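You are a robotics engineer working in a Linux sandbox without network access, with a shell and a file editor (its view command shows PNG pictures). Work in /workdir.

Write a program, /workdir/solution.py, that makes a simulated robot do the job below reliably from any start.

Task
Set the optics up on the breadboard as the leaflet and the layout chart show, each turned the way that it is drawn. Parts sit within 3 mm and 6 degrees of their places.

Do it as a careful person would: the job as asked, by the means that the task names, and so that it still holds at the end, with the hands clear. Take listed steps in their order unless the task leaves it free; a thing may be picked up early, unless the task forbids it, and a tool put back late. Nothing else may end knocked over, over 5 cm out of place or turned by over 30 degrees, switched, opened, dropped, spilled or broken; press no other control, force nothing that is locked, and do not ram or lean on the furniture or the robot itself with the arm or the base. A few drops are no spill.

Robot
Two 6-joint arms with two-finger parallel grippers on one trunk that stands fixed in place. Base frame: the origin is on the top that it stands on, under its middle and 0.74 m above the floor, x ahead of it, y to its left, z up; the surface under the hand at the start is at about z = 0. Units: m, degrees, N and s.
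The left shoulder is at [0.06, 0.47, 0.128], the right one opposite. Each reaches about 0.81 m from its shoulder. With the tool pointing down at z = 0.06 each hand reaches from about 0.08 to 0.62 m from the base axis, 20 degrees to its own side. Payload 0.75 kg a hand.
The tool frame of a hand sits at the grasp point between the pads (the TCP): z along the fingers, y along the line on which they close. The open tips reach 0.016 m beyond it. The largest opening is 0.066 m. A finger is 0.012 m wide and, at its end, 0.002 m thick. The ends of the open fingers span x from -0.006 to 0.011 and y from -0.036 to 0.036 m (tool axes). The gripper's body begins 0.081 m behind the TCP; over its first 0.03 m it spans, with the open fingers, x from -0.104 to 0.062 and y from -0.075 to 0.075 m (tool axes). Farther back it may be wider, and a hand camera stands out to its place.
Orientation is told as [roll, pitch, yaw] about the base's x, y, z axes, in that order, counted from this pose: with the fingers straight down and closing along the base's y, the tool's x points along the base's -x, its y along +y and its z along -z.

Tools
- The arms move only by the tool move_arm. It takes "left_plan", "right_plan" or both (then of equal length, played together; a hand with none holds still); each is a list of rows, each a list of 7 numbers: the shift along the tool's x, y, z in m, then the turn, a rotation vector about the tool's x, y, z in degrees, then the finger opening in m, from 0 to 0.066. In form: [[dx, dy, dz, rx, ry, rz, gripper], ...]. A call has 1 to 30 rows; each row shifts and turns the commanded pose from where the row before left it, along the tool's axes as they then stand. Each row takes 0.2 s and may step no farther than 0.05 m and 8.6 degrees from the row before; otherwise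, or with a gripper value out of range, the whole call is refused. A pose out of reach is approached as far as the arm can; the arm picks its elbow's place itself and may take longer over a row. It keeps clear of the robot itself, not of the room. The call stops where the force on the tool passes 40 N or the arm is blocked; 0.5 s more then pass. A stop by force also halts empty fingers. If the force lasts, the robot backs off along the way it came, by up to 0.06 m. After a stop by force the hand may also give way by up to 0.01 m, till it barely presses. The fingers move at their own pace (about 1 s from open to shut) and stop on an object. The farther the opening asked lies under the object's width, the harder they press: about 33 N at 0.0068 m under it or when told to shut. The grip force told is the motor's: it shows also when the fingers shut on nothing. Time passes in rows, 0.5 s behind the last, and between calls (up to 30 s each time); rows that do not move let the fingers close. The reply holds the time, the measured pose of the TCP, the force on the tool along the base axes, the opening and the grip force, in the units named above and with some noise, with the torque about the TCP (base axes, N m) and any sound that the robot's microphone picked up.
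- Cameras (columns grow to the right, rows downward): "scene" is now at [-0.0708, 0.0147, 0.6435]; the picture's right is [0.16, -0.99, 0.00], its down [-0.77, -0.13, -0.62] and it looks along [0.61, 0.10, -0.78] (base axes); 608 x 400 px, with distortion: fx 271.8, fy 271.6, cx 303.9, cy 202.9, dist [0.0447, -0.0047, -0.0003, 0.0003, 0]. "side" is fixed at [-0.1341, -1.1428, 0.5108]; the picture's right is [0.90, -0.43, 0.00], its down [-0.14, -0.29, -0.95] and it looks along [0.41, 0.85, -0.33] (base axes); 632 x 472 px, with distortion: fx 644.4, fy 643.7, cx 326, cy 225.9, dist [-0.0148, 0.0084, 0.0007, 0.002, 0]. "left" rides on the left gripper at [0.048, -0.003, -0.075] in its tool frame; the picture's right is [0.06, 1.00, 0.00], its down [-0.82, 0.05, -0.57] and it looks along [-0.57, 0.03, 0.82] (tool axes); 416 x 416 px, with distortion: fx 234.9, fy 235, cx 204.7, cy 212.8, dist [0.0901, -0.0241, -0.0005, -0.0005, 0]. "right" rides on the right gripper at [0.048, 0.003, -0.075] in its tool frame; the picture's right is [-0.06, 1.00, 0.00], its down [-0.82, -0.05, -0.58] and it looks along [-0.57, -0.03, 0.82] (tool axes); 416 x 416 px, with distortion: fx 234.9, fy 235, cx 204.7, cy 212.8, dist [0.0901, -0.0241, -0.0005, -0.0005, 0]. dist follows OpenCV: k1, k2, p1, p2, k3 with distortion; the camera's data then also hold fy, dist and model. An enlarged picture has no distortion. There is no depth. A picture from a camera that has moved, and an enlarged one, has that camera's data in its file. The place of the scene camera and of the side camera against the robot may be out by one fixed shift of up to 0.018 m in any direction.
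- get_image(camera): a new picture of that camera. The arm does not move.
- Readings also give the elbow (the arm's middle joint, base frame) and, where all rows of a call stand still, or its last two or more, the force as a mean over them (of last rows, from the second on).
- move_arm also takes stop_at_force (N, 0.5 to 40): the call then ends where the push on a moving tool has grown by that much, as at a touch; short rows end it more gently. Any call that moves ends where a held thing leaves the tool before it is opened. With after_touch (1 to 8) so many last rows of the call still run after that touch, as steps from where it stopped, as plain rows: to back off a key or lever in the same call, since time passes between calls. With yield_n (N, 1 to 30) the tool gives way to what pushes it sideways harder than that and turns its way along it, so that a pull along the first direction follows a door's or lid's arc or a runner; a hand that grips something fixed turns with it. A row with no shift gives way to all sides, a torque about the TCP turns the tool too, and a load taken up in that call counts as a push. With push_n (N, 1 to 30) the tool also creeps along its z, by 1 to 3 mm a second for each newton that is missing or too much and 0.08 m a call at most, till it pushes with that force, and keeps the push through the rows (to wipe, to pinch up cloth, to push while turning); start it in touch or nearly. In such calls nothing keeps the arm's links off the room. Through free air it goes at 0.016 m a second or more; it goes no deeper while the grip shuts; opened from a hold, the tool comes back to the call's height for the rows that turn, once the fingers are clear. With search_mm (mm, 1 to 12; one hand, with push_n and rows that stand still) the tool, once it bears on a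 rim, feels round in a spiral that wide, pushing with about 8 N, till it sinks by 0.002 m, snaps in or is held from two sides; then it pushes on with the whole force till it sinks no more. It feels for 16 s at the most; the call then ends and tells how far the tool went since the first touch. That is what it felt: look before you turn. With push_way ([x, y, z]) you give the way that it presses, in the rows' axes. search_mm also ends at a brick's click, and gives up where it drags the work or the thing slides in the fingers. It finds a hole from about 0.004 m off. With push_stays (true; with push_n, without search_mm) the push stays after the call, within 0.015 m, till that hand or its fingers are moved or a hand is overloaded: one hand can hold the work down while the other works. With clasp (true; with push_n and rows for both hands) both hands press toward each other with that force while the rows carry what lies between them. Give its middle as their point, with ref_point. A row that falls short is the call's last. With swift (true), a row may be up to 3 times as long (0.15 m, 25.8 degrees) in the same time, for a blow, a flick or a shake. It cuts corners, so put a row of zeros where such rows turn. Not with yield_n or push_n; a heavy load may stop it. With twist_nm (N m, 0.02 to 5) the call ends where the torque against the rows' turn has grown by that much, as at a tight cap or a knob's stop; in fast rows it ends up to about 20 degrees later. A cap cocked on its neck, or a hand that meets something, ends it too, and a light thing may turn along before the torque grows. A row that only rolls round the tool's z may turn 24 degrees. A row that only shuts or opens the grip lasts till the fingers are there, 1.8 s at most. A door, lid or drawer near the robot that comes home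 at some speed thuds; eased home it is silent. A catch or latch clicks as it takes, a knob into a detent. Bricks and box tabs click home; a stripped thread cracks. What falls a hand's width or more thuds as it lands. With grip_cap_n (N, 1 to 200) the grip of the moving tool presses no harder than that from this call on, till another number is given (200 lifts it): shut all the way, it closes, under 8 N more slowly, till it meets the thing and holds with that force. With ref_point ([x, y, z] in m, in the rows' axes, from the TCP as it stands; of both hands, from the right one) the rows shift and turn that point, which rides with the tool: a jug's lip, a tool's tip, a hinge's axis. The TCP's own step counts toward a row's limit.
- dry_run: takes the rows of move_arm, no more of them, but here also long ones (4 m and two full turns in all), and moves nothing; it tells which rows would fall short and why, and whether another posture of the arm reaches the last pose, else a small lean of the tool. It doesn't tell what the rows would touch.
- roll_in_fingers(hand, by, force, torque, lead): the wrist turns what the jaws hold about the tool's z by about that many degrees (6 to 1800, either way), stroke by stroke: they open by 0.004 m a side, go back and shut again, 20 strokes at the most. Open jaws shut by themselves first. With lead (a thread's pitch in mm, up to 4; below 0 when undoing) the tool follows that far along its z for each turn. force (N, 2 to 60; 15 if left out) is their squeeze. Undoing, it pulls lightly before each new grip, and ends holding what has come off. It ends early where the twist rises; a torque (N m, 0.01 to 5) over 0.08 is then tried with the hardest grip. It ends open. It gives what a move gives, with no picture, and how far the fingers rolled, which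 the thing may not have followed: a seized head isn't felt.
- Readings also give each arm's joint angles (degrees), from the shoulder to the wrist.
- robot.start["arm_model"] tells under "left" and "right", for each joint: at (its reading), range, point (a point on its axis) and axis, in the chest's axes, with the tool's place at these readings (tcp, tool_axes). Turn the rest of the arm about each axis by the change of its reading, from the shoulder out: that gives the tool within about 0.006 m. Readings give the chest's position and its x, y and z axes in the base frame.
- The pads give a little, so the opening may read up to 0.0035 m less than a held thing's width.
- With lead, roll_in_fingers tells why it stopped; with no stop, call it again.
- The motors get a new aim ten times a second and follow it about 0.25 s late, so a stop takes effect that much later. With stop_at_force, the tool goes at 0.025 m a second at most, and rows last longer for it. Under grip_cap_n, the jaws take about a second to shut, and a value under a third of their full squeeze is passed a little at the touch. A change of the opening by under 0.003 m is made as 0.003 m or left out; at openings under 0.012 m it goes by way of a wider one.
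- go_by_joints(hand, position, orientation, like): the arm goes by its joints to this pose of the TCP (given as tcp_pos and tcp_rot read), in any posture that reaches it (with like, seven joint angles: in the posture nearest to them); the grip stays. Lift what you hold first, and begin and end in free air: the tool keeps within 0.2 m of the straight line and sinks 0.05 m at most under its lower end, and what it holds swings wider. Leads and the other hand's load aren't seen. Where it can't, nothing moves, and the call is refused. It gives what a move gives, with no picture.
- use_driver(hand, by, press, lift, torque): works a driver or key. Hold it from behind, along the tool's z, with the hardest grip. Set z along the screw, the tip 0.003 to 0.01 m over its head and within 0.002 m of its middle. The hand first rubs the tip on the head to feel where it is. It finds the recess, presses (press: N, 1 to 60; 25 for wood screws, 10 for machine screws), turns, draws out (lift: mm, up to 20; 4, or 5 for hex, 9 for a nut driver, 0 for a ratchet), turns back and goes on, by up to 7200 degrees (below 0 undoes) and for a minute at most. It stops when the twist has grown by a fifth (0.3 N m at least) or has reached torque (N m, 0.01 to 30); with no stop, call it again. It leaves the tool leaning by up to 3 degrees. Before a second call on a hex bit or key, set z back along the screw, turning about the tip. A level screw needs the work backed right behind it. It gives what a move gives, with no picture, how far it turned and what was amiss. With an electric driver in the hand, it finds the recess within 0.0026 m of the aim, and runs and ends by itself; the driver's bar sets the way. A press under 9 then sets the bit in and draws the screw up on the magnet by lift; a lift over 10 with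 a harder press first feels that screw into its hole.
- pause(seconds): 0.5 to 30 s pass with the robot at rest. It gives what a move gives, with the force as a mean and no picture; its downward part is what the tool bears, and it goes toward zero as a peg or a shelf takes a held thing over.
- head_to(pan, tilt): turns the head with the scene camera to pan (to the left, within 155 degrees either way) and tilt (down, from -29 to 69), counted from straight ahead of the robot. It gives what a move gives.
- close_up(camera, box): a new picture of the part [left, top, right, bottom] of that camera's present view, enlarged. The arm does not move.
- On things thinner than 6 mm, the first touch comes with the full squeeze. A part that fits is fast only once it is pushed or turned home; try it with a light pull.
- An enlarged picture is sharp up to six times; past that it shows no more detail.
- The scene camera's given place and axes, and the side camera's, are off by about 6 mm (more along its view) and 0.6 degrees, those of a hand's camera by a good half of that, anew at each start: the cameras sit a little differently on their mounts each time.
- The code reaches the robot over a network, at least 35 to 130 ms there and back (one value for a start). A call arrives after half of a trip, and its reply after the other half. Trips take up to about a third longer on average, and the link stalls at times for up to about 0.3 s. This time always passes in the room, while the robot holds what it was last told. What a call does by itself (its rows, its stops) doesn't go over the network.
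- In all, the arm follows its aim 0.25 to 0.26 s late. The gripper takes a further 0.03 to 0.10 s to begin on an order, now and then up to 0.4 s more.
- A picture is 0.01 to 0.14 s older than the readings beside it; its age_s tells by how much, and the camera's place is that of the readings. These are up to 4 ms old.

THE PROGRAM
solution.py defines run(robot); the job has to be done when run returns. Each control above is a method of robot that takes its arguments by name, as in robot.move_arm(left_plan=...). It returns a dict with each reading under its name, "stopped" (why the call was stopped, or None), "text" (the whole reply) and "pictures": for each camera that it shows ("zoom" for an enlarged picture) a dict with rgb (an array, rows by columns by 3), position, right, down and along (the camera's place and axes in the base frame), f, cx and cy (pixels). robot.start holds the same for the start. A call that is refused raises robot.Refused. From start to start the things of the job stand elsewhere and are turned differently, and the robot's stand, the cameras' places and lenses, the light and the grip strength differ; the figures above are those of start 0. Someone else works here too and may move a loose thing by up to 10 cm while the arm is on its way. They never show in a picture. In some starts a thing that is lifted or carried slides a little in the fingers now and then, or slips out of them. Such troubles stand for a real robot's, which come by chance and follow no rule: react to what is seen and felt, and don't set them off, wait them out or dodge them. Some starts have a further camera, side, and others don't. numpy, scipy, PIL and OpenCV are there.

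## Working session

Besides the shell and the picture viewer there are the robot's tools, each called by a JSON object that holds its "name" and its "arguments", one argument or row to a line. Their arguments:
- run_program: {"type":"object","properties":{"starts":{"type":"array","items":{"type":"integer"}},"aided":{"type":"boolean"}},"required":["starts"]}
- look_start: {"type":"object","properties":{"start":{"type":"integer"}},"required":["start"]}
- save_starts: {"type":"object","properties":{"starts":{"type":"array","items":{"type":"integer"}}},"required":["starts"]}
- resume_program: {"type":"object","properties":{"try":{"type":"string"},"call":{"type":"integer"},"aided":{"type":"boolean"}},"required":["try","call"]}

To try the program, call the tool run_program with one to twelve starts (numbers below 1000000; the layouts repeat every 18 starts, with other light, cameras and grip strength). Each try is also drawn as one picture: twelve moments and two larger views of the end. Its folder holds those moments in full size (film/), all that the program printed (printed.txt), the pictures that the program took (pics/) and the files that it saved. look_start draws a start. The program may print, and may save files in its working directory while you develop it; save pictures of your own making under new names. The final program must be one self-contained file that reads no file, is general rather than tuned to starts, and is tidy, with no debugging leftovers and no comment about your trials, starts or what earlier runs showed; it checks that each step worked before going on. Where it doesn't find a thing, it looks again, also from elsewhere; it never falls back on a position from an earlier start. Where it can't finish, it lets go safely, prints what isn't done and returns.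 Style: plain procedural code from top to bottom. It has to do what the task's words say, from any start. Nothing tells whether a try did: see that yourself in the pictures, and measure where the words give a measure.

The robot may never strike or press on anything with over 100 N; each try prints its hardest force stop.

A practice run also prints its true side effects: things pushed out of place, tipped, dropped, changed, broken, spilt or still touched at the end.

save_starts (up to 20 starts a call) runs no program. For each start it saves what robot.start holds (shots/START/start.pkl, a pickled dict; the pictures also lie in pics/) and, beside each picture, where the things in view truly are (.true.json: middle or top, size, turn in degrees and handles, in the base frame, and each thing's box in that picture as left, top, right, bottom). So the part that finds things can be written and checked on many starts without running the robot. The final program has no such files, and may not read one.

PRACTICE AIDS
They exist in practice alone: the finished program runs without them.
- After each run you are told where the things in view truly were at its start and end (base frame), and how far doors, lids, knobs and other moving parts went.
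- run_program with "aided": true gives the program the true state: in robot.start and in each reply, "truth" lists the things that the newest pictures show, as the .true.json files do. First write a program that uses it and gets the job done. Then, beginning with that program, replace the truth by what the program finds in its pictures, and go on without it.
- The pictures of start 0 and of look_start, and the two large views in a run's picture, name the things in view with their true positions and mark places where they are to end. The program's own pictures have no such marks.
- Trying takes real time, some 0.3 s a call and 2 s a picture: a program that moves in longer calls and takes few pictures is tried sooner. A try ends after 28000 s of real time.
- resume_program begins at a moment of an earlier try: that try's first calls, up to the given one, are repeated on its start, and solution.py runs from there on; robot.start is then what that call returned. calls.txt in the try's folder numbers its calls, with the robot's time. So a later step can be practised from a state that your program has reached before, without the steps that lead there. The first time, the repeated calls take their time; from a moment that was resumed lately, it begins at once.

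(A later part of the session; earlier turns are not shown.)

```bash
cd /workdir; cat src/j_act.py
```

```text
from i_plan import *


# ------------------------------------------------------------------------------------- picking and placing

def look_again(rig, arm, part):
    """Finds a resting part in the picture of the hand that hovers near it, or gives it up as lost."""
    others = known_things(rig, part)
    view = hand_view(rig, arm, middle_of(part), 0.06)
    seen = refine(rig, part, view, others, 0.003)
    seen = orient(rig, polish(rig, seen, view, others, 12 if seen['share'] < 0.6 else 0), [view], others)
    spot = middle_of(part)[None, :2]
    lose(part, part['T'])
    if seen['share'] < 0.45:
        fits = search(rig, view, [part['kind']], spot, 0.03, True)
        seen = by_score([seen, *[thing for thing in fits if stands_free(thing, others)]])[0]
    TRACE('look', view, seen, others)
    if not convincing(seen):
        raise Mishap(f"the {part['kind']} is not where it was")
    regain(part, seen['T'])
    return view


def held_pose(arm):
    return tool_now(arm) @ arm['grip']


def fit_held(rig, arm, views, slide, doubt):
    """Fits the held part, beginning with this slide from its last grip; doubt is in millimetres and degrees."""
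    grip = shift(*FINGERTIP) @ nudge(np.array(slide, float)) @ shift(*-FINGERTIP) @ arm['grip']
    from_tips = np.kron(np.eye(2), grip[:3, :3])
    from_tips[:3, 3:] = np.cross(np.eye(3), FINGERTIP - grip[:3, 3]).T @ grip[:3, :3]
    stiffness = from_tips.T @ np.diag(4 / (doubt * np.r_[[MM] * 3, np.radians([1] * 3)]) ** 2) @ from_tips
    T = views[0]['tool'] @ grip
    reaches = np.geomspace(0.002 * pixels_per_metre(views[0], carry(views[0]['tool'], FINGERTIP)), 1.7, 9)
    thing = fit(dict(arm['held'], T=T), views, [], reaches, (T, stiffness))
    verdicts = [judge(rig, thing, view, []) for view in views]
    moved = inverse(views[0]['tool']) @ thing['T'] @ inverse(arm['grip'])
    return dict(verdicts[0], score=sum(verdict['score'] for verdict in verdicts),
                slide=gap(shift(*FINGERTIP), moved @ shift(*FINGERTIP)))


def measure_grip(rig, arm, views):
    """Finds how the part sits between the fingers: as before, unless the pictures clearly show that it has slid.

    Tells whether they show it well enough.
    """
    check_held(rig, arm)
    loose, roll = np.array([3, 1, 3, 4, 8, 4]), arm['grip'][:3, 0]
    steady = fit_held(rig, arm, views, [0] * 6, np.full(6, 0.4))
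    turns = lattice(spread(0.09, 0.09), spread(0.18, 0.09)) if len(views) > 1 else np.zeros((1, 2))
    slid = by_score(fit_held(rig, arm, views, [0, 0, 0, *(a * roll + (0, b, 0))], loose) for a, b in turns)[0]
    if slid['share'] < 0.8 * arm['clearest']:
        slides = lattice(spread(0.008, 0.004), (0,), (-0.001, 0.004, 0.009), (0,), spread(0.36, 0.18), (0,))
        slid = by_score([slid, *[fit_held(rig, arm, views, slide, loose) for slide in slides]])[0]
        slid = by_score([slid, fit_held(rig, arm, views, slid['slide'], loose)])[0]
    seen = slid if slid['score'] > steady['score'] + 5 else steady
    TRACE('grip', views, seen, [], gap(arm['grip'], inverse(views[0]['tool']) @ seen['T']), gap(seen['T'], slid['T']), round(slid['score'] - steady['score']))
    if seen['share'] > 0.35:
        arm.update(grip=inverse(views[0]['tool']) @ seen['T'], clearest=max(seen['share'], 0.55))
    return seen['share'] > 0.35


def bench_drift(rig, view, point, hidden_by):
    """The small shift by which the bench near a point shows elsewhere than the arm's calibration expects."""
    about = np.eye(6)
    about[:3, 3:] = np.cross(np.eye(3), point).T
    stiffness = about.T @ np.diag(4 / np.r_[0.002, 0.002, 0.001, np.radians([0.2] * 3)] ** 2) @ about
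    reaches = np.geomspace(0.003 * pixels_per_metre(view, point), 2, 6)
    bench = fit(body('bench', np.eye(4)), [view], hidden_by, reaches, (np.eye(4), stiffness))
    drift = carry(bench['T'], point) - point
    TRACE('bench', view, bench, hidden_by, np.r_[drift, 0, 0, 0])
    return shift(*drift * (bench['share'] > 0.2))


def check_held(rig, arm):
    """Gives the held part up as lost if the fingers are empty or have only caught another piece of it where it fell."""
    part, low = arm['held'], arm_room(rig, arm, arm['q'][None])[1][0] < 0.05
    if arm['width'] < (arm['pinch'] - 0.004 if low else 0.004):
        lose(part, held_pose(arm))
        arm.update(held=None, opening=arm['pinch'])
        if low:
            let_go(rig, arm, part, arm['pinch'])
        raise Mishap(f"the {part['kind']} has slipped out of the fingers")


def guarded(arm, tool, opening, width):
    """The opening or, where the robot would hold the hand back from its body, one nearer to the part's width."""
    return min(opening, max(width + 0.008, opening + 2 * guard_room(joints_for(arm, tool), opening)))


def safe_opening(rig, arm, part, tool, width):
    """The opening that leaves the most room, to the part on the inside and to all else on the outside."""
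    margins = np.array([0.011, 0.009, 0.007, 0.0055, 0.004, 0.003])
    openings = np.minimum(width + 2 * margins, WIDEST)
    room = hand_room(np.repeat([tool], len(margins), axis=0), openings, surroundings(rig, part))
    return guarded(arm, tool, openings[np.exp(-np.c_[room + 0.0015, margins] / 0.002).sum(1).argmin()], width)


def let_go(rig, arm, part, width):
    """Eases the arm, opens the fingers and draws them back."""
    here = tool_now(arm)
    send(rig, arm, [aim_for(arm['q'], arm['q'])])
    arm['held'] = None
    set_fingers(rig, arm, safe_opening(rig, arm, part, here, width))
    glide(rig, arm, here @ shift(z=-STAND_BACK))


def widen(rig, arm):
    """Opens the fingers fully, to clear the camera's view, if there is room for that."""
    if clearances(hand_points(tool_now(arm)[None], WIDEST), BALLS[:, 3], surroundings(rig)).min() > 0.004:
        set_fingers(rig, arm, guarded(arm, tool_now(arm), WIDEST, arm['width']))


def best_slant(rig, arm, tool, width):
    """The pose for a pinch, slanted a little about the line of closing where that keeps the hand better clear."""
    slants = spread(8, 2)
    tools = tool @ shift(*FINGERTIP) @ turn('y', slants) @ shift(*-FINGERTIP)
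    q = joints_for(arm, tools)
    room = np.c_[hand_room(tools, width + 0.008, surroundings(rig)), guard_room(q, width + 0.008) + 0.004]
    costs = ((1 - room / 0.006).clip(0) ** 2).sum(1) + np.abs(slants) / 15
    return tools[np.where(reachable(q) | (slants == 0), costs, np.inf).argmin()]


def approach(rig, arm, part, grasp, width):
    """Brings the open fingers round the part, with a look at it before each stretch. Returns the tool's target."""
    expected, hover = part['T'], part['T'] @ grasp @ shift(z=-STAND_BACK)
    if guarded(arm, hover, WIDEST, width) != arm['opening']:
        set_fingers(rig, arm, guarded(arm, hover, WIDEST, width))
    travel(rig, arm, joints_for(arm, hover), part['T'] @ grasp)
    for back, sideways, upward in ((0.03, 0.0025, 0.005), (0, 0.0013, 0.002)):
        look_again(rig, arm, part)
        if mismatch(part['kind'], expected, part['T']) > 0.007:
            raise Mishap(f"the {part['kind']} has moved")
        pinch = best_slant(rig, arm, part['T'] @ grasp, width)
        TRACE('slant', gap(part['T'] @ grasp, pinch))
        target = pinch @ shift(z=-back)
        if back:
            set_fingers(rig, arm, safe_opening(rig, arm, part, pinch, width))
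        arm['attempt'] = part['T'] @ grasp
        glide(rig, arm, target)
        TRACE('glide', gap(target, tool_now(arm)))
        settle(rig, arm, FINGERTIP, carry(target, FINGERTIP), sideways, upward)
    TRACE('settled', gap(target, tool_now(arm)))
    if length(carry(target, FINGERTIP) - carry(tool_now(arm), FINGERTIP)) > 0.0045:
        raise Mishap(f"the fingers did not get to the {part['kind']}")
    return target


def pick(rig, move):
    part, arm = move['part'], move['arm']
    park(rig, other_arm(rig, arm['hand']))
    target = approach(rig, arm, part, move['grasp'], move['width'])
    set_fingers(rig, arm, 0)
    TRACE('shut', round(arm['width'] - move['width'], 4))
    if not -0.005 < arm['width'] - move['width'] < 0.003:
        let_go(rig, arm, part, max(arm['width'], move['width']))
        raise Mishap(f"the fingers missed the {part['kind']}")
    here = tool_now(arm)
    off_centre = carry(inverse(here), carry(target, FINGERTIP))[1]
    arm.update(held=part, grip=shift(y=-off_centre) @ inverse(here) @ part['T'], goal=move['goal'],
               pinch=arm['width'], clearest=0.55, setbacks=0)
    for step in way_out(part['kind'], part['T'], surroundings(rig, part)):
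        glide(rig, arm, shift(*step) @ here)
    measure_grip(rig, arm, [hand_view(rig, arm, carry(held_pose(arm), part['model']['centre']), 0.055)])
    arm['attempt'], rig['leeway'] = None, 0.0


def sight_seat(rig, arm, T, depth):
    """Measures where exactly the seat is, from over it, and the grip, with the hand camera and the scene camera."""
    part, mouth = dict(arm['held'], T=held_pose(arm)), T[:3, 3] + (0, 0, depth)
    view = hand_view(rig, arm, (middle_of(part) + mouth) / 2, 0.07)
    drift = bench_drift(rig, view, mouth, [part, *known_parts(rig, arm['held'])]) if depth else np.eye(4)
    afar = scene_view(rig, middle_of(part), 0.06)
    screens = [*view['screens'], body('palm', view['tool']), *known_things(rig, arm['held'])]
    TRACE('afar', afar, mouth, screens, part)
    measure_grip(rig, arm, [view, dict(afar, T=drift @ afar['T'], screens=screens)])
    return drift @ T


def sink(rig, arm, mouth, beyond, slack):
    """Lowers the held part's foot by the shoulder, and steers it by the wrist, till it is so far below the mouth."""
    pushed = 0.0
    for _ in range(16):
        height = held_pose(arm)[2, 3] - mouth[2]
        turns, aside, radius = fine_turns(arm, arm['grip'][:3, 3], mouth)
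        TRACE('sink', round(height * 1e3, 1), round(aside * 1e3, 1), np.degrees(turns[1:]).round(2).tolist(), round(pushed * 1e3))
        strain = (arm['aim'] - aim_for(arm['q'], arm['q']))[1]
        if height < -beyond or pushed > 0.016 or strain > np.radians(1.8):
            break
        on_course = aside < slack + 0.2 * max(height, 0)
        step = max(0.0035, height - 0.003) * (on_course and pushed < 0.009)
        pushed += (height < 0.002) * max(step, 0.0015)
        trim(rig, arm, step / radius, 0.7 * turns[1:] * (aside > slack / 2))
    return height < -beyond


def sits_home(rig, arm, seat):
    """Whether the held part shows down in its seat, and has not given way between the fingers instead."""
    view = hand_view(rig, arm, carry(held_pose(arm), arm['held']['model']['centre']), 0.055)
    shown = measure_grip(rig, arm, [dict(view, screens=[*view['screens'], *known_things(rig, arm['held'])])])
    miss = gap(seat, held_pose(arm))
    TRACE('home', shown, miss)
    return shown and length(miss[:3]) < 0.006 and length(miss[3:5]) < np.radians(8)


def seat_part(rig, arm, T, depth):
    """Takes the held part from over its seat into it. Tells whether it got there."""
    seat = sight_seat(rig, arm, T, depth)
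    rim = 0.005 if arm['held']['kind'] == 'shield' and depth else depth
    for height in sorted({depth + 0.009, rim + 0.009}, reverse=True):
        glide(rig, arm, shift(z=height) @ seat @ inverse(arm['grip']))
        TRACE('glide', gap(shift(z=height) @ seat, held_pose(arm)))
    if not depth:
        sink(rig, arm, seat[:3, 3], -0.0015, 0.004)
        return True
    seat = sight_seat(rig, arm, T, depth)
    if not sink(rig, arm, seat[:3, 3] + (0, 0, rim), 0.003, 0.001):
        return False
    if held_pose(arm)[2, 3] - seat[2, 3] > 0.004:
        glide(rig, arm, shift(z=-0.001) @ seat @ inverse(arm['grip']), 0.008)
        TRACE('down', gap(seat, held_pose(arm)))
    for _ in range(3):
        if held_pose(arm)[2, 3] - seat[2, 3] > 0.002:
            trim(rig, arm, np.radians(0.4), (0, 0))
    return held_pose(arm)[2, 3] - seat[2, 3] < 0.0035 and sits_home(rig, arm, seat)


def measure_seated(rig, arm, part, seat, view):
    """Measures a part against the bench, in the hand's view of it and in the scene camera's."""
    back, others = inverse(bench_drift(rig, view, middle_of(part), known_parts(rig))), known_things(rig, part)
    park(rig, arm)
    views = [dict(view, T=back @ view['T']), scene_view(rig, middle_of(part), 0.06)]
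    seated, seen = [judge_resting(rig, fit(dict(part, T=T), views, others, (4, 3, 2, 2, 1.5), near(T, 0.003, 2, 3)),
                                  views, others) for T in (seat, back @ part['T'])]
    part['T'] = (seen if seen['score'] > seated['score'] + 5 else seated)['T']


def place(rig, arm, T):
    part = arm['held']
    depth = seat_depth(part['kind'], T)
    tool = T @ inverse(arm['grip'])
    travel(rig, arm, joints_for(arm, shift(z=depth + LIFT) @ tool), tool)
    arm['attempt'] = tool
    for _ in range(3):
        if seat_part(rig, arm, T, depth):
            break
        glide(rig, arm, shift(z=depth + 0.025 + T[2, 3] - held_pose(arm)[2, 3]) @ tool_now(arm))
    else:
        raise Mishap(f"the {part['kind']} does not go in")
    part.update(T=T, mark=None)
    let_go(rig, arm, part, arm['width'] + 0.001)
    widen(rig, arm)
    view = look_again(rig, arm, part)
    arm['attempt'] = None
    TRACE('handsaw', gap(T, part['T']))
    if depth:
        measure_seated(rig, arm, part, T, view)
    TRACE('placed', gap(T, part['T']))


def leave_anywhere(rig, arm):
    """Sets the held part down just as it hangs, on a roomy spot of the table."""
    part, tool = arm['held'], tool_now(arm)
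    spots = lattice(spread(0.24, 0.02), spread(0.54, 0.02))
    tools = shift(*(spots - tool[:2, 3]).T, -arm_room(rig, arm, arm['q'][None])[1][0]) @ tool
    over, down = [joints_for(arm, shift(z=height) @ tools) for height in (0.025, 0)]
    room = arm_room(rig, arm, over)[0] - 0.01 * length(spots)
    best = np.where(reachable(over) & reachable(down), room, -1).argmax()
    travel(rig, arm, over[best])
    glide(rig, arm, tools[best])
    lose(part, held_pose(arm))
    let_go(rig, arm, part, arm['width'] + 0.001)


def put_back(rig, arm):
    """Leaves a part that does not come away where it was picked up."""
    part = arm['held']
    if arm['setbacks'] < 4:
        glide(rig, arm, part['T'] @ inverse(arm['grip']))
    arm['failures'].append(tool_now(arm))
    lose(part, part['T'])
    let_go(rig, arm, part, arm['width'] + 0.001)


def set_down(rig, arm):
    """Sets the part in the hand down at its goal, or on the way there, or anywhere if neither can be done."""
    check_held(rig, arm)
    if arm['setbacks'] > 1 and length(gap(arm['held']['T'], held_pose(arm))[:3]) < 0.028:
        return put_back(rig, arm)
    move = plan(rig, arm['held'], arm['goal'], arm)
    if move['cost'] == np.inf or arm['setbacks'] > 3:
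        return leave_anywhere(rig, arm)
    TRACE('carry', move)
    return place(rig, arm, move['T'])


def push_clear(rig, part):
    """Pushes a part that cannot be pinched where it lies into the open, and finds it again."""
    arm, tool, step = plan_push(rig, part)
    TRACE('push', part['kind'], arm['hand'], step * 1e3)
    park(rig, other_arm(rig, arm['hand']))
    set_fingers(rig, arm, 0)
    travel(rig, arm, joints_for(arm, tool @ shift(z=-STAND_BACK)))
    lose(part, shift(*step) @ part['T'])
    for back in (0.02, 0):
        glide(rig, arm, tool @ shift(z=-back))
        settle(rig, arm, FINGERTIP, carry(tool @ shift(z=-back), FINGERTIP), 0.002, 0.003)
    glide(rig, arm, shift(*step) @ tool, 0.005)
    glide(rig, arm, shift(*step - 0.004 * unit(step)) @ tool)
    glide(rig, arm, tool_now(arm) @ shift(z=-STAND_BACK))
    park(rig, arm)
    examine(rig, body(part['kind'], part['last'], score=0))


# ------------------------------------------------------------------------------------------------- the job

def get_bearings(rig):
    """Finds the board and the fixtures, and learns where the hands truly are."""
    fold_arms(rig)
    find_board(rig)
    view = table_map(rig)
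    rig['white']['scene'] = white_level([view])
    find_easels(rig, view)
    for hand, arm in rig['arms'].items():
        rig['white'][hand] = white_level(calibrate(rig, arm))
        park(rig, arm)
    error = np.mean([arm['base'][:2, 3] - arm['given base'][:2, 3] for arm in rig['arms'].values()], axis=0)
    for thing in rig['fixtures']:
        if thing['kind'] in ('mast', 'arm base'):
            thing['T'] = shift(*error) @ thing['T']
    rig['parts'] = [body(goal['kind'], None, mark=None) for goal in GOALS]
    survey(rig, view)


def empty_hands(rig):
    for arm in rig['arms'].values():
        if arm['held']:
            arm['setbacks'] += 1
            note(rig, rig['robot'].pause(seconds=1))
            set_down(rig, arm)


def advance(rig, goal):
    """Takes stock of the table and makes one move toward the goal, if that is still open."""
    if not rig['parts']:
        get_bearings(rig)
    SNAP(rig)
    if any(kind not in rig['unfound'] or (goal and kind == goal['kind']) for kind in lost_kinds(rig)):
        survey(rig, table_map(rig))
    review(rig)
    if goal and goal is next_goal(rig):
        move = next_move(rig, goal)
        if move['cost'] == np.inf or move['blocker']:
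            push_clear(rig, move['part'])
        else:
            TRACE('move', move)
            pick(rig, move)
            set_down(rig, move['arm'])


def next_goal(rig):
    """The first open goal of the leaflet; within a step, one that gives trouble waits for the others."""
    return min(open_goals(rig), key=lambda goal: (goal['step'], rig['tries'][goal['name']] // 5), default=None)


def attempt(rig, action, *arguments):
    """Carries out an action and tells whether it worked. A hand pose that went wrong is shunned from then on."""
    try:
        action(rig, *arguments)
        return True
    except (Mishap, rig['robot'].Refused, ValueError, IndexError, cv2.error) as trouble:
        TRACE('trouble', trouble)
        print(f'Setback: {trouble}.')
        for arm in rig['arms'].values():
            if arm['attempt'] is not None:
                arm.update(failures=[*arm['failures'], arm['attempt']], attempt=None)
        return False


def withdraw(rig):
    """Sets aside whatever is still in a hand, and takes both hands clear."""
    for arm in rig['arms'].values():
        arm['goal'] = None
    empty_hands(rig)
    park_both(rig)


def run(robot):
    rig = new_rig(robot)
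    work(rig)


def work(rig):
    checked = False
    while True:
        goal = next_goal(rig)
        name = goal['name'] if goal else 'last check'
        if (checked and not goal) or rig['tries'][name] >= 15:
            break
        rig['tries'][name] += 1
        checked = attempt(rig, empty_hands) and attempt(rig, advance, goal) and not goal
    any(attempt(rig, withdraw) for _ in range(6))
    left = [goal['name'] for goal in open_goals(rig)]
    print('Not done: ' + '; '.join(left) + '.' if left else 'All parts are set up as the chart shows.')
```

```bash
cd /workdir; cat src/i_plan.py
```

```text
from h_survey import *


# ------------------------------------------------------------------------------------------------- planning

STAND_BACK, LIFT = 0.055, 0.035
# The steps in which slants of the hand are tried (degrees): the fine one where the coarse one gives nothing easy.
COARSE, FINE = 15, 5


def head_pinches(kind):
    X, Y, Z = np.eye(3)
    slanted = [(degrees, spin('x', np.radians(degrees)) @ Y) for degrees in (0, 22, -22, 45, -45)]
    if kind in RINGS:
        return [((x, 0, 62), line, 37.1, abs(x) / 12 + abs(degrees) / 90)
                for x in (0, 3, -3) for degrees, line in slanted] + [((0, y, 62), X, 11.8, 2) for y in (-15, 15)]
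    if kind == 'beam dump':
        return [((-1, 0, 62), line, 30.8, abs(degrees) / 90) for degrees, line in slanted] + [
            ((0.5, 0, 62), X, 32.7, 0.7)]
    if kind == 'fibre collimator':
        return [((0, 0, z), Y, 34, 0) for z in (62, 68)] + [((0, y, 74), X, 12, 0.8) for y in (-12, 12)]
    if kind == 'photodiode':
        return [((x, 0, z), Y, 30, (x != -2) / 5) for x in (-2, -6, 2) for z in (62, 70)] + [
            ((-2, y, 77), X, 20, 0.6) for y in (-9, 0, 9)]
    return [((-10, 0, z), Y, 38, abs(z - 66) / 30) for z in (56, 64, 72)] + [
        pinch for side in (1, -1) for pinch in (((-6.35, -side * 14, 62 + side * 13), X, 16.5, 0.7),
                                                ((-11.5, side * 12, 62 + side * 12), X, 27.5, 1.2),
                                                ((-10, side * 14, 62), Z, 40, 0.5))]


def pinches(kind):
    """Where a part may be pinched: the middle between the pads, the line of closing, the width, and a cost."""
    if kind in POSTED:
        lines = spin('z', np.radians(np.arange(0, 180, 15)))[..., 0]
        return (head_pinches(kind) + [((0, 0, 34), line, 12.4, 1) for line in lines[::2]]
                + [((0, 0, 11), line, 12.4, 3) for line in lines])
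    if kind == 'vapour cell':
        lines = spin('x', np.radians(np.arange(0, 180, 30)))[..., 1]
        return [((x, 0, 14), line, 24.9, abs(x) / 15 + abs(line[1] * line[2])) for x in (0, 18, -18) for line in lines]
    size = {'isolator': (46, 26, 26), 'splitter cube': (30, 30, 30), 'filter': (16, 36, 36),
            'shield': (82.8, 40.6, 32.6)}[kind]
    costs, axes = {'isolator': (1, 0, 0), 'filter': (0.6, 0, 0)}.get(kind, (0, 0, 0)), np.eye(3)
    return [((0, 0, size[2] / 2) + share * size[j] * axes[j], axes[i], size[i], costs[i] + (j == 0) / 9 + extra)
            for share, extra in ((0.22, 0), (-0.22, 0), (0.4, 1.5), (-0.4, 1.5))
            for i in range(3) for j in range(3) if j != i and size[i] < 55]


@lru_cache(None)
def grasps_of(kind, step):
    """Poses of the tool in a part's frame, each with the width between the pads and a cost."""
    around, flip, depth = lattice(np.arange(0, 360, step), (0, 180), (3, 7)).T
    ways = turn('x', 90) @ turn('y', around) @ turn('z', flip) @ shift(z=depth * MM) @ shift(*-FINGERTIP)
    middle, line, width, cost = [np.array(column, float) for column in zip(*pinches(kind))]
    tools = stack((shift(*middle.T * MM) @ heading(line))[:, None] @ ways)
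    widths, costs = np.repeat(width * MM, len(ways)), np.add.outer(cost, (depth < 5) * 0.15).ravel()
    part = [body(kind, np.eye(4))]
    shut = clearances(hand_points(tools, widths), BALLS[:, 3], part)[:, 0] > -0.0012
    coming = np.min([clearances(hand_points(tools @ shift(z=-back), widths + 0.008), BALLS[:, 3], part)[:, 0]
                     for back in (0, 0.008, 0.016, 0.024, 0.035)], axis=0) > 0.002
    tools, widths, costs = tools[shut & coming], widths[shut & coming], costs[shut & coming]
    if kind in POSTED:
        foot = circle('z', (0, 0, 4), 14, 8) * MM
        costs += [0.6 * shadowed(model_of(kind), foot, eye).all() for eye in carry(tools, HAND_CAMERA)]
    return tools, widths, costs


def seat_depth(kind, T):
    """How deep a part at T sits in a holder or a tray, or over the cell."""
    seats = [seat_pose(kind, x, y, 0) for x, y, *_ in HOLDERS] if kind in POSTED else [
        goal['T'] for goal in GOALS if goal['kind'] == kind]
    if T[2, 2] < 0.98 or length(np.array(seats)[:, :3, 3] - T[:3, 3]).min() > 0.009:
        return 0.0
    return MM * (COLLAR if kind in POSTED else 28 if kind == 'shield' else 5)


def way_out(kind, T, things):
    """Shifts that take a part off its place: straight up, or first sideways from under something."""
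    depth = seat_depth(kind, T)
    if depth or (kind in POSTED and upright(T)):
        return np.array([[0, 0, (depth + LIFT) / 2], [0, 0, depth + LIFT]])
    reach, angle, rise = lattice((0.008, 0.016, 0.026, 0.04), np.radians(np.arange(0, 360, 20)), (0.003, 0.012)).T
    first = np.r_[[[0, 0, 0.012]], np.c_[reach * np.cos(angle), reach * np.sin(angle), rise]]
    last = first * (1, 1, 0) + (0, 0, LIFT + 0.025)
    shares = np.linspace(0.2, 1, 5)[:, None, None]
    shifts = np.r_[shares * first, first + shares * (last - first)]
    points = carry(T, outline_of(kind)) + shifts.reshape(-1, 1, 3)
    room = clearances(points, 0, things).min(1).reshape(len(shifts), -1)
    bases = [thing['T'][:2, 3] for thing in things if thing['kind'] == 'arm base']
    from_base = cdist((carry(T, model_of(kind)['centre']) + last)[:, :2], bases).min(1).clip(None, 0.19)
    best = ((0.002 - room).clip(0).sum(0) + 0.15 * length(first[:, :2]) - 0.14 * from_base).argmin()
    return np.array([first[best], last[best]])


def hand_room(tools, opening, things):
    """For each pose of the tool: the gap that the hand leaves to each thing as it comes along its fingers."""
    return np.min([clearances(hand_points(tools @ shift(z=-back), opening), BALLS[:, 3], things) - 0.06 * back
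                   for back in (0, 0.01, 0.025, STAND_BACK)], axis=0)


def lifting_room(tools, widths, way, things):
    """The same as it shuts on a part and takes it this way out."""
    lifted = [clearances(hand_points(shift(*step) @ tools, widths), BALLS[:, 3], things) - 0.06 * length(step)
              for step in (0 * way[0], way[0] / 2, way[0], way.mean(0), way[1])]
    return np.min([*lifted, clearances(hand_points(tools, widths, FINGER_EDGES), 0, things)], axis=0)


def holder_rests(rig, part, goal):
    """Poses in the free holders, other than those that wait for a part of this kind in a later step."""
    taken = [other['T'][:2, 3] for other in known_parts(rig, part) if seat_depth(other['kind'], other['T'])]
    taken += [other['T'][:2, 3] for other in GOALS if other['kind'] == part['kind'] and other is not goal]
    return np.concatenate([seat_pose(part['kind'], x, y, np.arange(0, 360, 20)) for x, y, *_ in HOLDERS
                           if all(length(place - (x * MM, y * MM)) > 0.01 for place in taken)])


def flat_rests(rig, part, ways):
    """Poses with these ways up at the roomiest level spots across the table."""
    spots = lattice(spread(0.24, 0.01), spread(0.5, 0.01))
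    compact = part['kind'] in ('isolator', 'splitter cube', 'filter')
    rim = np.r_[circle('z', 0, 0.045 if compact else 0.09, 8), [[0, 0, 0]]]
    level = plate_height(spots[:, None] + rim[:, :2])
    points = np.c_[spots, level.max(1) + 0.04][:, None] + rim
    room = clearances(points, 0, surroundings(rig, part))[:, :-1].min(1) * (np.ptp(level, axis=1) == 0)
    room -= 0.05 * np.abs(spots[:, 0] + 0.05)
    zones = np.digitize(spots[:, 1], (-0.25, -0.05, 0.05, 0.25)) * 2 + (spots[:, 0] > -0.14)
    best = [np.where(zones == zone, room, -1).argmax() for zone in np.unique(zones)]
    places = np.array([[*spots[i], level[i, 0]] for i in best if room[i] > 0.008]).reshape(-1, 3)
    return stack(shift(*places.T)[:, None] @ rested(part['kind'], ways, np.arange(0, 360, 30)))


def reach_costs(rig, poses, tools):
    """What it costs each arm to hold a part at each pose with each grasp, judged by tilt and by the joints' limits."""
    steep = -poses[:, 2, :3] @ tools[:, :3, 2].T
    i, j = np.nonzero(steep > 0.48)
    costs = np.full((len(poses), len(HANDS), len(tools)), np.inf, 'f4')
    for side, arm in enumerate(rig['arms'].values()):
        q = joints_for(arm, poses[i] @ tools[j])
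        spare = np.minimum(q - LOWEST, HIGHEST - q).min(1)
        tilt = 1.5 * (1 - steep[i, j]) + 6 * (0.7 - steep[i, j]).clip(0)
        costs[i, side, j] = np.where(spare > 0.03, (1 - spare / 0.3).clip(0) ** 2 + shakiness(q) + tilt, np.inf)
    return costs


def crowding(rig, part, T, tools, widths, costs):
    """Adds to the costs of one pose what its surroundings mean for each grasp; tells which part would have to go."""
    things, kind = surroundings(rig, part), part['kind']
    j = np.flatnonzero(np.isfinite(costs).any(0))
    way, at = way_out(kind, T, things), T @ tools[j]
    room = np.minimum(hand_room(at, widths[j] + 0.008, things), lifting_room(at, widths[j], way, things))
    if T is not part['T']:
        own = clearances(carry(shift(z=np.array([0, 0.02, 0.04, 0.06])) @ T, outline_of(kind)), 0, things).min(0)
        beneath = [thing['kind'] == 'bench' or (thing['kind'], kind) == ('vapour cell', 'shield') for thing in things]
        room = np.minimum(room, np.where(beneath + [True], FAR, own))
    toll = np.array([np.inf if 'mark' not in thing else 30 if installed(thing) else 6 for thing in things] + [np.inf])
    room += rig['leeway'] * np.isinf(toll)
    care = np.array([0.012 if thing['kind'] in POSTED and upright(thing['T']) else 0.007 for thing in things] + [0.005])
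    extra = np.where(room < 0.0012, toll, 2.5 * (1 - room / care).clip(0) ** 2).sum(1)
    for side, arm in enumerate(rig['arms'].values()):
        q = joints_for(arm, np.array([at, at @ shift(z=-STAND_BACK), shift(*way[1]) @ at]))
        guard = guard_room(q, widths[j] + 0.008).min(0)
        shunned = sum(2.5 * np.exp(-length(gap(tool, at) / np.repeat((0.02, 0.5), 3)) ** 2) for tool in arm['failures'])
        strain = 2 * (1 - guard / 0.02).clip(0) ** 2 + 1.5 * shakiness(q).max(0)
        costs[side, j] += np.where(reachable(q).all(0) & (guard > -0.012), extra + shunned + strain, np.inf)
    return {grasp: things[least] for grasp, least, gaps in zip(j, room.argmin(1), room)
            if gaps[least] < 0.0012 and least < len(things)}


def cheapest_chain(costs, tolls, ends, first):
    """The cheapest chain of (hold, pose) from the first holds to one of the ends, and its cost."""
    to_go = np.where(ends, tolls, np.inf)
    for _ in range(4):
        holding = (costs + to_go[:, None]).min(0)
        to_go = np.where(ends, tolls, tolls + (costs + holding).min(1))
    chain, total = [], (first + holding).min()
    while np.isfinite(total) and not (chain and ends[chain[-1][1]]):
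        hold = ((costs[chain[-1][1]] if chain else first) + holding).argmin()
        chain.append((hold, (costs[:, hold] + to_go).argmin()))
    return chain, total


def stations_of(chain):
    """Each (hold, pose) at which a chain picks the part up or sets it down."""
    return [(hold, i) for (hold, after), (_, before) in zip(chain, [(None, 0), *chain]) for i in (before, after)]


def may_pinch(rig, arm, tool, width):
    """Whether the robot would go through the poses of a pinch, with a margin toward the arm's base."""
    inward = unit((arm['base'][:3, 3] - tool[:3, 3]) * (1, 1, 0))
    tools = [tool @ shift(z=-STAND_BACK), shift(*0.003 * inward - (0, 0, 0.004)) @ tool, shift(z=LIFT) @ tool]
    return robot_agrees(rig, arm, np.array(tools), width + 0.008)


def plan(rig, part, goal, holder=None, step=COARSE):
    """The next move that takes a part toward its goal or, without a goal, to a place out of the way.

    A move names the arm, its grasp and where it sets the part down, and a part that has to go first, if any.
    The holder is the arm that has the part already, if one has.
    """
    kind, arms, (tools, widths, grasp_costs) = part['kind'], [*rig['arms'].values()], grasps_of(part['kind'], step)
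    if holder:
        tools, widths = np.r_[[inverse(holder['grip'])], tools], np.r_[holder['width'], widths]
        grasp_costs = np.r_[0, grasp_costs]
    ways, jammed = resting_ways(kind), bool(holder) and holder['setbacks'] > 1
    targets = twins(kind, goal['T']) if goal else np.zeros((0, 4, 4))
    rests = holder_rests(rig, part, goal) if kind in POSTED else flat_rests(rig, part, ways[:1])
    others = flat_rests(rig, part, ways[(ways[:, 2] > -0.5 - (kind not in POSTED)) & ((ways[:, 2] < 1) | jammed)])
    poses = np.r_[[part['T']], targets, rests, others]
    group = np.repeat([0, 1, 2, 3], [1, len(targets), len(rests), len(others)])
    aside = (np.abs(poses[:, :2, 3]) > (0.18, 0.24)).any(1) & (cdist(poses[:, :2, 3], rig['busy']).min(1) > 0.16)
    ends, tolls = group == 1 if goal else aside & (group == 2), np.array([np.inf, 2, 2, 3])[group]
    costs = np.full((len(poses), len(arms), len(tools)), np.inf, 'f4')
    flat, blockers = costs.reshape(len(poses), -1), {0: {}}
    if holder:
        costs[0, [*HANDS].index(holder['hand']), 0] = 0
    else:
        costs[0] = reach_costs(rig, poses[:1], tools)[0] + grasp_costs / 2
        blockers[0] = crowding(rig, part, part['T'], tools, widths, costs[0])
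    for widest, enough in ((1, 4.5), (2, 9), (3, 0)):
        costs[group == widest] = reach_costs(rig, poses[group == widest], tools) + grasp_costs / 2
        costs[group == widest, :, 0] += 12 * (jammed and widest <= 1 + (kind in POSTED))
        while True:
            chain, total = cheapest_chain(flat, tolls, ends, flat[0])
            stations = [(*divmod(hold, len(tools)), i) for hold, i in stations_of(chain)][bool(holder):]
            unchecked = {i for _, _, i in stations} - set(blockers)
            for i in unchecked:
                blockers[i] = crowding(rig, part, poses[i], tools, widths, costs[i])
            refused = [(i, side, j) for side, j, i in stations
                       if not unchecked and not may_pinch(rig, arms[side], poses[i] @ tools[j], widths[j])]
            for entry in refused:
                costs[entry] = np.inf
            if not unchecked and not refused:
                break
        if total < enough:
            break
    if step == COARSE and total > 3.8 * len(chain):
        return plan(rig, part, goal, holder, FINE)
    if not chain:
        return dict(cost=np.inf, part=part, blocker=None)
    side, j = divmod(chain[0][0], len(tools))
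    blocker = next((blockers[i][k] for _, k, i in stations if k in blockers[i]), None)
    return dict(cost=total, part=part, goal=goal, arm=arms[side], grasp=tools[j], width=widths[j],
                T=poses[chain[0][1]], blocker=blocker)


def pick_cost(rig, part, step=COARSE):
    """What the easiest grasp of a part costs where it lies."""
    tools, widths, grasp_costs = grasps_of(part['kind'], step)
    costs = reach_costs(rig, part['T'][None], tools)[0] + grasp_costs / 2
    crowding(rig, part, part['T'], tools, widths, costs)
    return pick_cost(rig, part, FINE) if step == COARSE and costs.min() > 1.8 else costs.min()


def next_move(rig, goal):
    """The best move toward the goal or, if another part is in the way or would get shut in, a move for that one."""
    parts = [part for part in known_parts(rig) if part['kind'] == goal['kind'] and not installed(part)]
    if not parts:
        raise Mishap(f"no {goal['kind']} is in sight")
    move = min((plan(rig, part, goal) for part in parts), key=lambda move: move['cost'])
    rig['busy'] = [goal['T'][:2, 3], middle_of(move['part'])[:2]]
    later = dict(rig, parts=[*rig['parts'], body(goal['kind'], goal['T'], mark=None)])
    for part in known_parts(rig, move['part']):
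        close = length(middle_of(part) - goal['T'][:3, 3]) < 0.13 and not installed(part)
        if close and not move['blocker'] and pick_cost(later, part) > pick_cost(rig, part) + 1.5:
            move['blocker'] = part
    for _ in range(3):
        if move['blocker']:
            rig['busy'].append(middle_of(move['blocker'])[:2])
            move = plan(rig, move['blocker'], None)
    return move


def push_ways(rig, part):
    """Level shifts for which a part has room and that leave it easier to pinch or more in the open, the best first."""
    reach, angle = lattice((0.02, 0.035, 0.055), np.radians(np.arange(0, 360, 20))).T
    shifts, things = np.c_[reach * np.cos(angle), reach * np.sin(angle), 0 * reach], surroundings(rig, part)
    points = carry(shift(z=0.002) @ part['T'], outline_of(part['kind']))
    room = np.min([clearances(points + share * shifts[:, None], 0, things).min(1) for share in (0.25, 0.5, 0.75, 1)], 0)
    free = room > min(0, clearances(points[None], 0, things).min()) - 0.003
    on_table = (np.abs(middle_of(part) + shifts)[:, :2] < TABLE - 0.04).all(1)
    shifts = np.r_[[[0, 0, 0]], shifts[free & on_table]]
    rest = dict(rig, parts=known_parts(rig, part))
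    costs = [min(30, pick_cost(rest, dict(part, T=shift(*step) @ part['T']))) for step in shifts]
    headroom = clearances((middle_of(part) + shifts + (0, 0, 0.05))[:, None], 0, things)[:, :-1].min(1)
    costs = costs + 30 * length(shifts) - 100 * headroom
    return shifts[np.argsort(costs)[:(costs < costs[0]).sum()]]


def tools_behind(part, way):
    """Poses of the shut fingers, at all slants, just behind a part that is to be pushed this way."""
    ways, backs = directions(80), np.arange(0.006, 0.056, 0.002)
    slants = stack(heading(-ways[ways[:, 2] > 0.55])[:, None] @ turn('z', np.arange(0, 360, 30))) @ shift(*-FINGERTIP)
    targets = np.outer((0.036, 0.058), (0, 0, 1)) if part['kind'] in POSTED else part['model']['centre'][None]
    found = []
    for target in carry(part['T'], targets) - (0, 0, 0.002):
        left = slants
        for back in backs:
            tools = shift(*target - back * way) @ left
            coming = np.array([tools @ shift(z=-away) for away in (0, 0.012, 0.03, STAND_BACK)])
            clear = clearances(hand_points(stack(coming), 0), BALLS[:, 3], [part])[:, 0].reshape(4, -1).min(0) > 0.003
            found.append(tools[clear])
            left = left[~clear]
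            if len(left) < len(slants) / 2:
                break
    return np.concatenate(found)


def plan_push(rig, part):
    """An arm, a pose of its shut fingers behind the part, and a shift with which they push it to a better place.

    If there is none, the hand may come a little closer to the fixtures from then on, until it has picked a part up.
    """
    for step in push_ways(rig, part):
        tools, step = tools_behind(part, unit(step)), step + 0.004 * unit(step)
        room = np.min([hand_room(shift(*share * step) @ tools, 0, surroundings(rig, part)).min(1)
                       for share in (0, 0.25, 0.5, 0.75, 1)], 0)
        for i in np.argsort(-room)[:(room > 0.002 - rig['leeway']).sum()]:
            ends = np.array([tools[i], shift(*step) @ tools[i]])
            for arm in rig['arms'].values():
                stations = np.r_[ends[:1] @ shift(z=-STAND_BACK), ends, ends[1:] @ shift(z=-STAND_BACK)]
                q = joints_for(arm, stations)
                if reachable(q).all() and guard_room(q, 0).min() > -0.006 and robot_agrees(rig, arm, stations, 0):
                    return arm, tools[i], step
    lose(part, part['T'])
    rig['leeway'] = min(rig['leeway'] + 0.0015, 0.006)
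    raise Mishap(f"there is no way to move the {part['kind']}")
```

```bash
cd /workdir/lab; export OMP_NUM_THREADS=1 OPENBLAS_NUM_THREADS=1; R=/workdir/runs/050_start511; ls $R; cat $R/printed.txt; head -3 $R/calls.txt | cut -c1-200; grep -n "left the tool" $R/calls.txt | cut -c1-220; cat pm.py; cat harness.py; cat wrapper.py; cat resume.sh
```

```text
calls.txt
film
film.png
pics
printed.txt
solution.py
Setback: the left arm stopped in row 4 (left hand): the held thing left the tool; the commanded pose is now the measured one.
Setback: the mirror has slipped out of the fingers.
Setback: the mirror has slipped out of the fingers.
All parts are set up as the chart shows.
1 1.4 s go_by_joints
2 2.9 s move_arm
3 3.8 s go_by_joints
import sys,glob,cv2,numpy as np
# pm.py rundir cols size call...  (montage of the program's own pictures)
d,cols,size=sys.argv[1],int(sys.argv[2]),int(sys.argv[3]);imgs=[]
for n in sys.argv[4:]:
    for f in glob.glob(f'/workdir/runs/{d}/pics/{int(n):03d}_*.png'):
        J=cv2.imread(f);h,w=J.shape[:2];s=size/max(h,w);i=np.zeros((size,size,3),'u1');r=cv2.resize(J,None,fx=s,fy=s,interpolation=cv2.INTER_AREA)[:size,:size];i[:r.shape[0],:r.shape[1]]=r
        cv2.putText(i,n,(3,14),0,.5,(0,255,255),1);imgs.append(i)
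imgs+=[0*imgs[0]]*(-len(imgs)%cols)
cv2.imwrite('/tmp/m.png',np.vstack([np.hstack(imgs[i:i+cols]) for i in range(0,len(imgs),cols)]))
"""dev only: logging proxy, traces, snapshots"""
import sys,time,pickle,os,builtins,traceback,json; sys.path.insert(0,'/workdir/src')
import numpy as np, cv2
np.set_printoptions(linewidth=200,suppress=True,precision=1)
S=dict(calls=0,t=0,n=0,t0=time.time(),log=None,rig=None)
def log(*a):
    if S['log'] is None: S['log']=open('log.txt','w')
    print(f"[{S['calls']} {time.time()-S['t0']:.0f}s]",*a,file=S['log'],flush=True)
def mm(g): return np.r_[g[:3]*1e3,np.degrees(g[3:])]
class Proxy:
    def __init__(s,r): s.r=r;s.start=r.start;s.Refused=r.Refused
    def __getattr__(s,name):
        f=getattr(s.r,name)
        def call(**k):
            S['calls']+=1
            try: out=f(**k)
            except s.r.Refused as e:
                S['calls']-=1;log('REFUSED',name,e);raise
            S['last']=out
            odd=[l for l in out['text'].split('\n') if not l.startswith(('time_s','left_','right_','chest','head pan')) and l.strip() and 'joints allow' not in l and not l.startswith('stops so far')]
            if name not in('get_image','close_up','dry_run') and (out['stopped'] or odd):
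                key=' '.join(odd)[:300]
                if out['stopped'] or key!=S.get('odd'): log('TEXT',name,out['stopped'],key)
                S['odd']=key
            return out
        return call
def slim(x):
    if isinstance(x,dict): return {k:slim(v) for k,v in x.items() if k not in('model','slopes','robot')}
    if isinstance(x,list): return [slim(v) for v in x]
    return x
def fat(x):
    import c_models
    if isinstance(x,dict):
        for v in list(x.values()): fat(v)
        if 'arms' in x: x.setdefault('leeway',0.0)
        if 'kind' in x: x['model']=c_models.model_of(x['kind'])
    if isinstance(x,list):
        for v in x: fat(v)
    return x
def SNAP(rig):
    pickle.dump(slim(rig),open(f"snap{S['calls']}.pkl",'wb'));log('SNAP')
def TRACE(what,*a):
    import e_vision as V
    if what in('look','grip','bench','exam'):
        views,thing,others=a[:3];S['n']+=1;views=views if isinstance(views,list) else [views];imgs=[]
        for view in views:
            img=view['rgb'].copy();k=V.visible_edges(thing,view,list(others))
            for u,v in np.round(V.project(view,V.carry(thing['T'],thing['model']['edges']['at'][k]))).astype(int): img[v:v+1,u:u+1]=(0,255,0)
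            imgs.append(img)
        h=max(i.shape[0] for i in imgs);img=np.hstack([np.pad(i,((0,h-i.shape[0]),(0,0),(0,0))) for i in imgs])
        os.makedirs('dbg',exist_ok=True);name=f"dbg/{S['calls']:04d}_{what}"
        cv2.imwrite(name+'.jpg',img[...,::-1],[cv2.IMWRITE_JPEG_QUALITY,92])
        pack=lambda view:{**{k:v for k,v in view.items() if k not in('rgb','bench','covered')},'png':cv2.imencode('.png',view['rgb'])[1],'screens':[dict(kind=o['kind'],T=o['T']) for o in view['screens']]}
        pickle.dump(slim(dict(views=[pack(v) for v in views],thing={k:v for k,v in thing.items() if k!='views'},others=[dict(kind=o['kind'],T=o['T']) for o in others],extra=list(a[3:]))),open(name+'.pkl','wb'))
        log(what,thing['kind'],f"share {thing['share']:.2f} score {thing.get('score',0):.0f}",*[mm(x) if np.ndim(x) else x for x in a[3:]])
    elif what=='trouble':
        if type(a[0]).__name__ not in('Mishap','Refused'): log('PRINT BUG',traceback.format_exc())
    elif what=='afar':
        view,mouth,screens,part=a;hid=[s for s in screens if s['kind']!='bench']+[part]
        about=np.eye(6);about[:3,3:]=np.cross(np.eye(3),mouth).T
        st=about.T@np.diag(4/np.r_[.002,.002,.001,np.radians([.2]*3)]**2)@about
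        b=V.fit(V.body('bench',np.eye(4)),[view],hid,np.geomspace(5,1.5,6),(np.eye(4),st));log('afar',f"{b['share']:.2f}",(V.carry(b['T'],mouth)-mouth)*1e3)
    elif what in('move','carry'):
        m=a[0];p=m['part'];t=lambda T:round(np.degrees(np.arccos(np.clip(-(T@m['grasp'])[2,2],-1,1))))
        log(what.upper(),p['kind'],m['arm']['hand'],f"cost {m['cost']:.1f} w{m['width']*1e3:.0f} tilt {t(p['T'])}>{t(m['T'])} from",p['T'][:3,3]*1e3,f"up{p['T'][2,2]:.2f} to",m['T'][:3,3]*1e3,f"up{m['T'][2,2]:.2f}")
    else: log(what,*[mm(x) if isinstance(x,np.ndarray) and x.shape==(6,) else x for x in a])
builtins.TRACE,builtins.SNAP=TRACE,SNAP
def tee():
    p=builtins.print
    def pr(*a,**k):
        if 'file' not in k: log('PRINT',*a)
        p(*a,**k)
    builtins.print=pr

def restore(robot,path):
    import collections;rig=fat(pickle.load(open(path,'rb')));rig['tries']=collections.Counter(rig['tries']);rig['robot']=Proxy(robot);S['calls']=int(path.split('snap')[-1][:-4]);return rig

def RAW(arm,before,aims,pace):
    with open('raw.pkl','ab') as f: pickle.dump((S['calls'],arm['hand'],before,np.array(aims),arm['q'],pace,arm['held']['kind'] if arm['held'] else None),f)
    if time.time()-S['t0']>S.get('limit',9000): raise SystemError('watchdog')
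builtins.RAW=RAW
import sys; sys.path.insert(0,'/workdir/lab')
from harness import *
from j_act import *
def run(robot):
    tee();rig=new_rig(Proxy(robot))
    try: work(rig)
    except SystemError: print('WATCHDOG')
    log('END',round(time.time()-S['t0']))
#!/bin/bash
# resume.sh RUN CALL
cat > /workdir/solution.py <<F
import sys; sys.path.insert(0,'/workdir/lab')
from harness import *
from j_act import *
def run(robot):
    tee();rig=restore(robot,'/workdir/runs/$1/snap$2.pkl')
    try: work(rig)
    except SystemError: print('WATCHDOG')
    log('END',round(time.time()-S['t0']))
F
```

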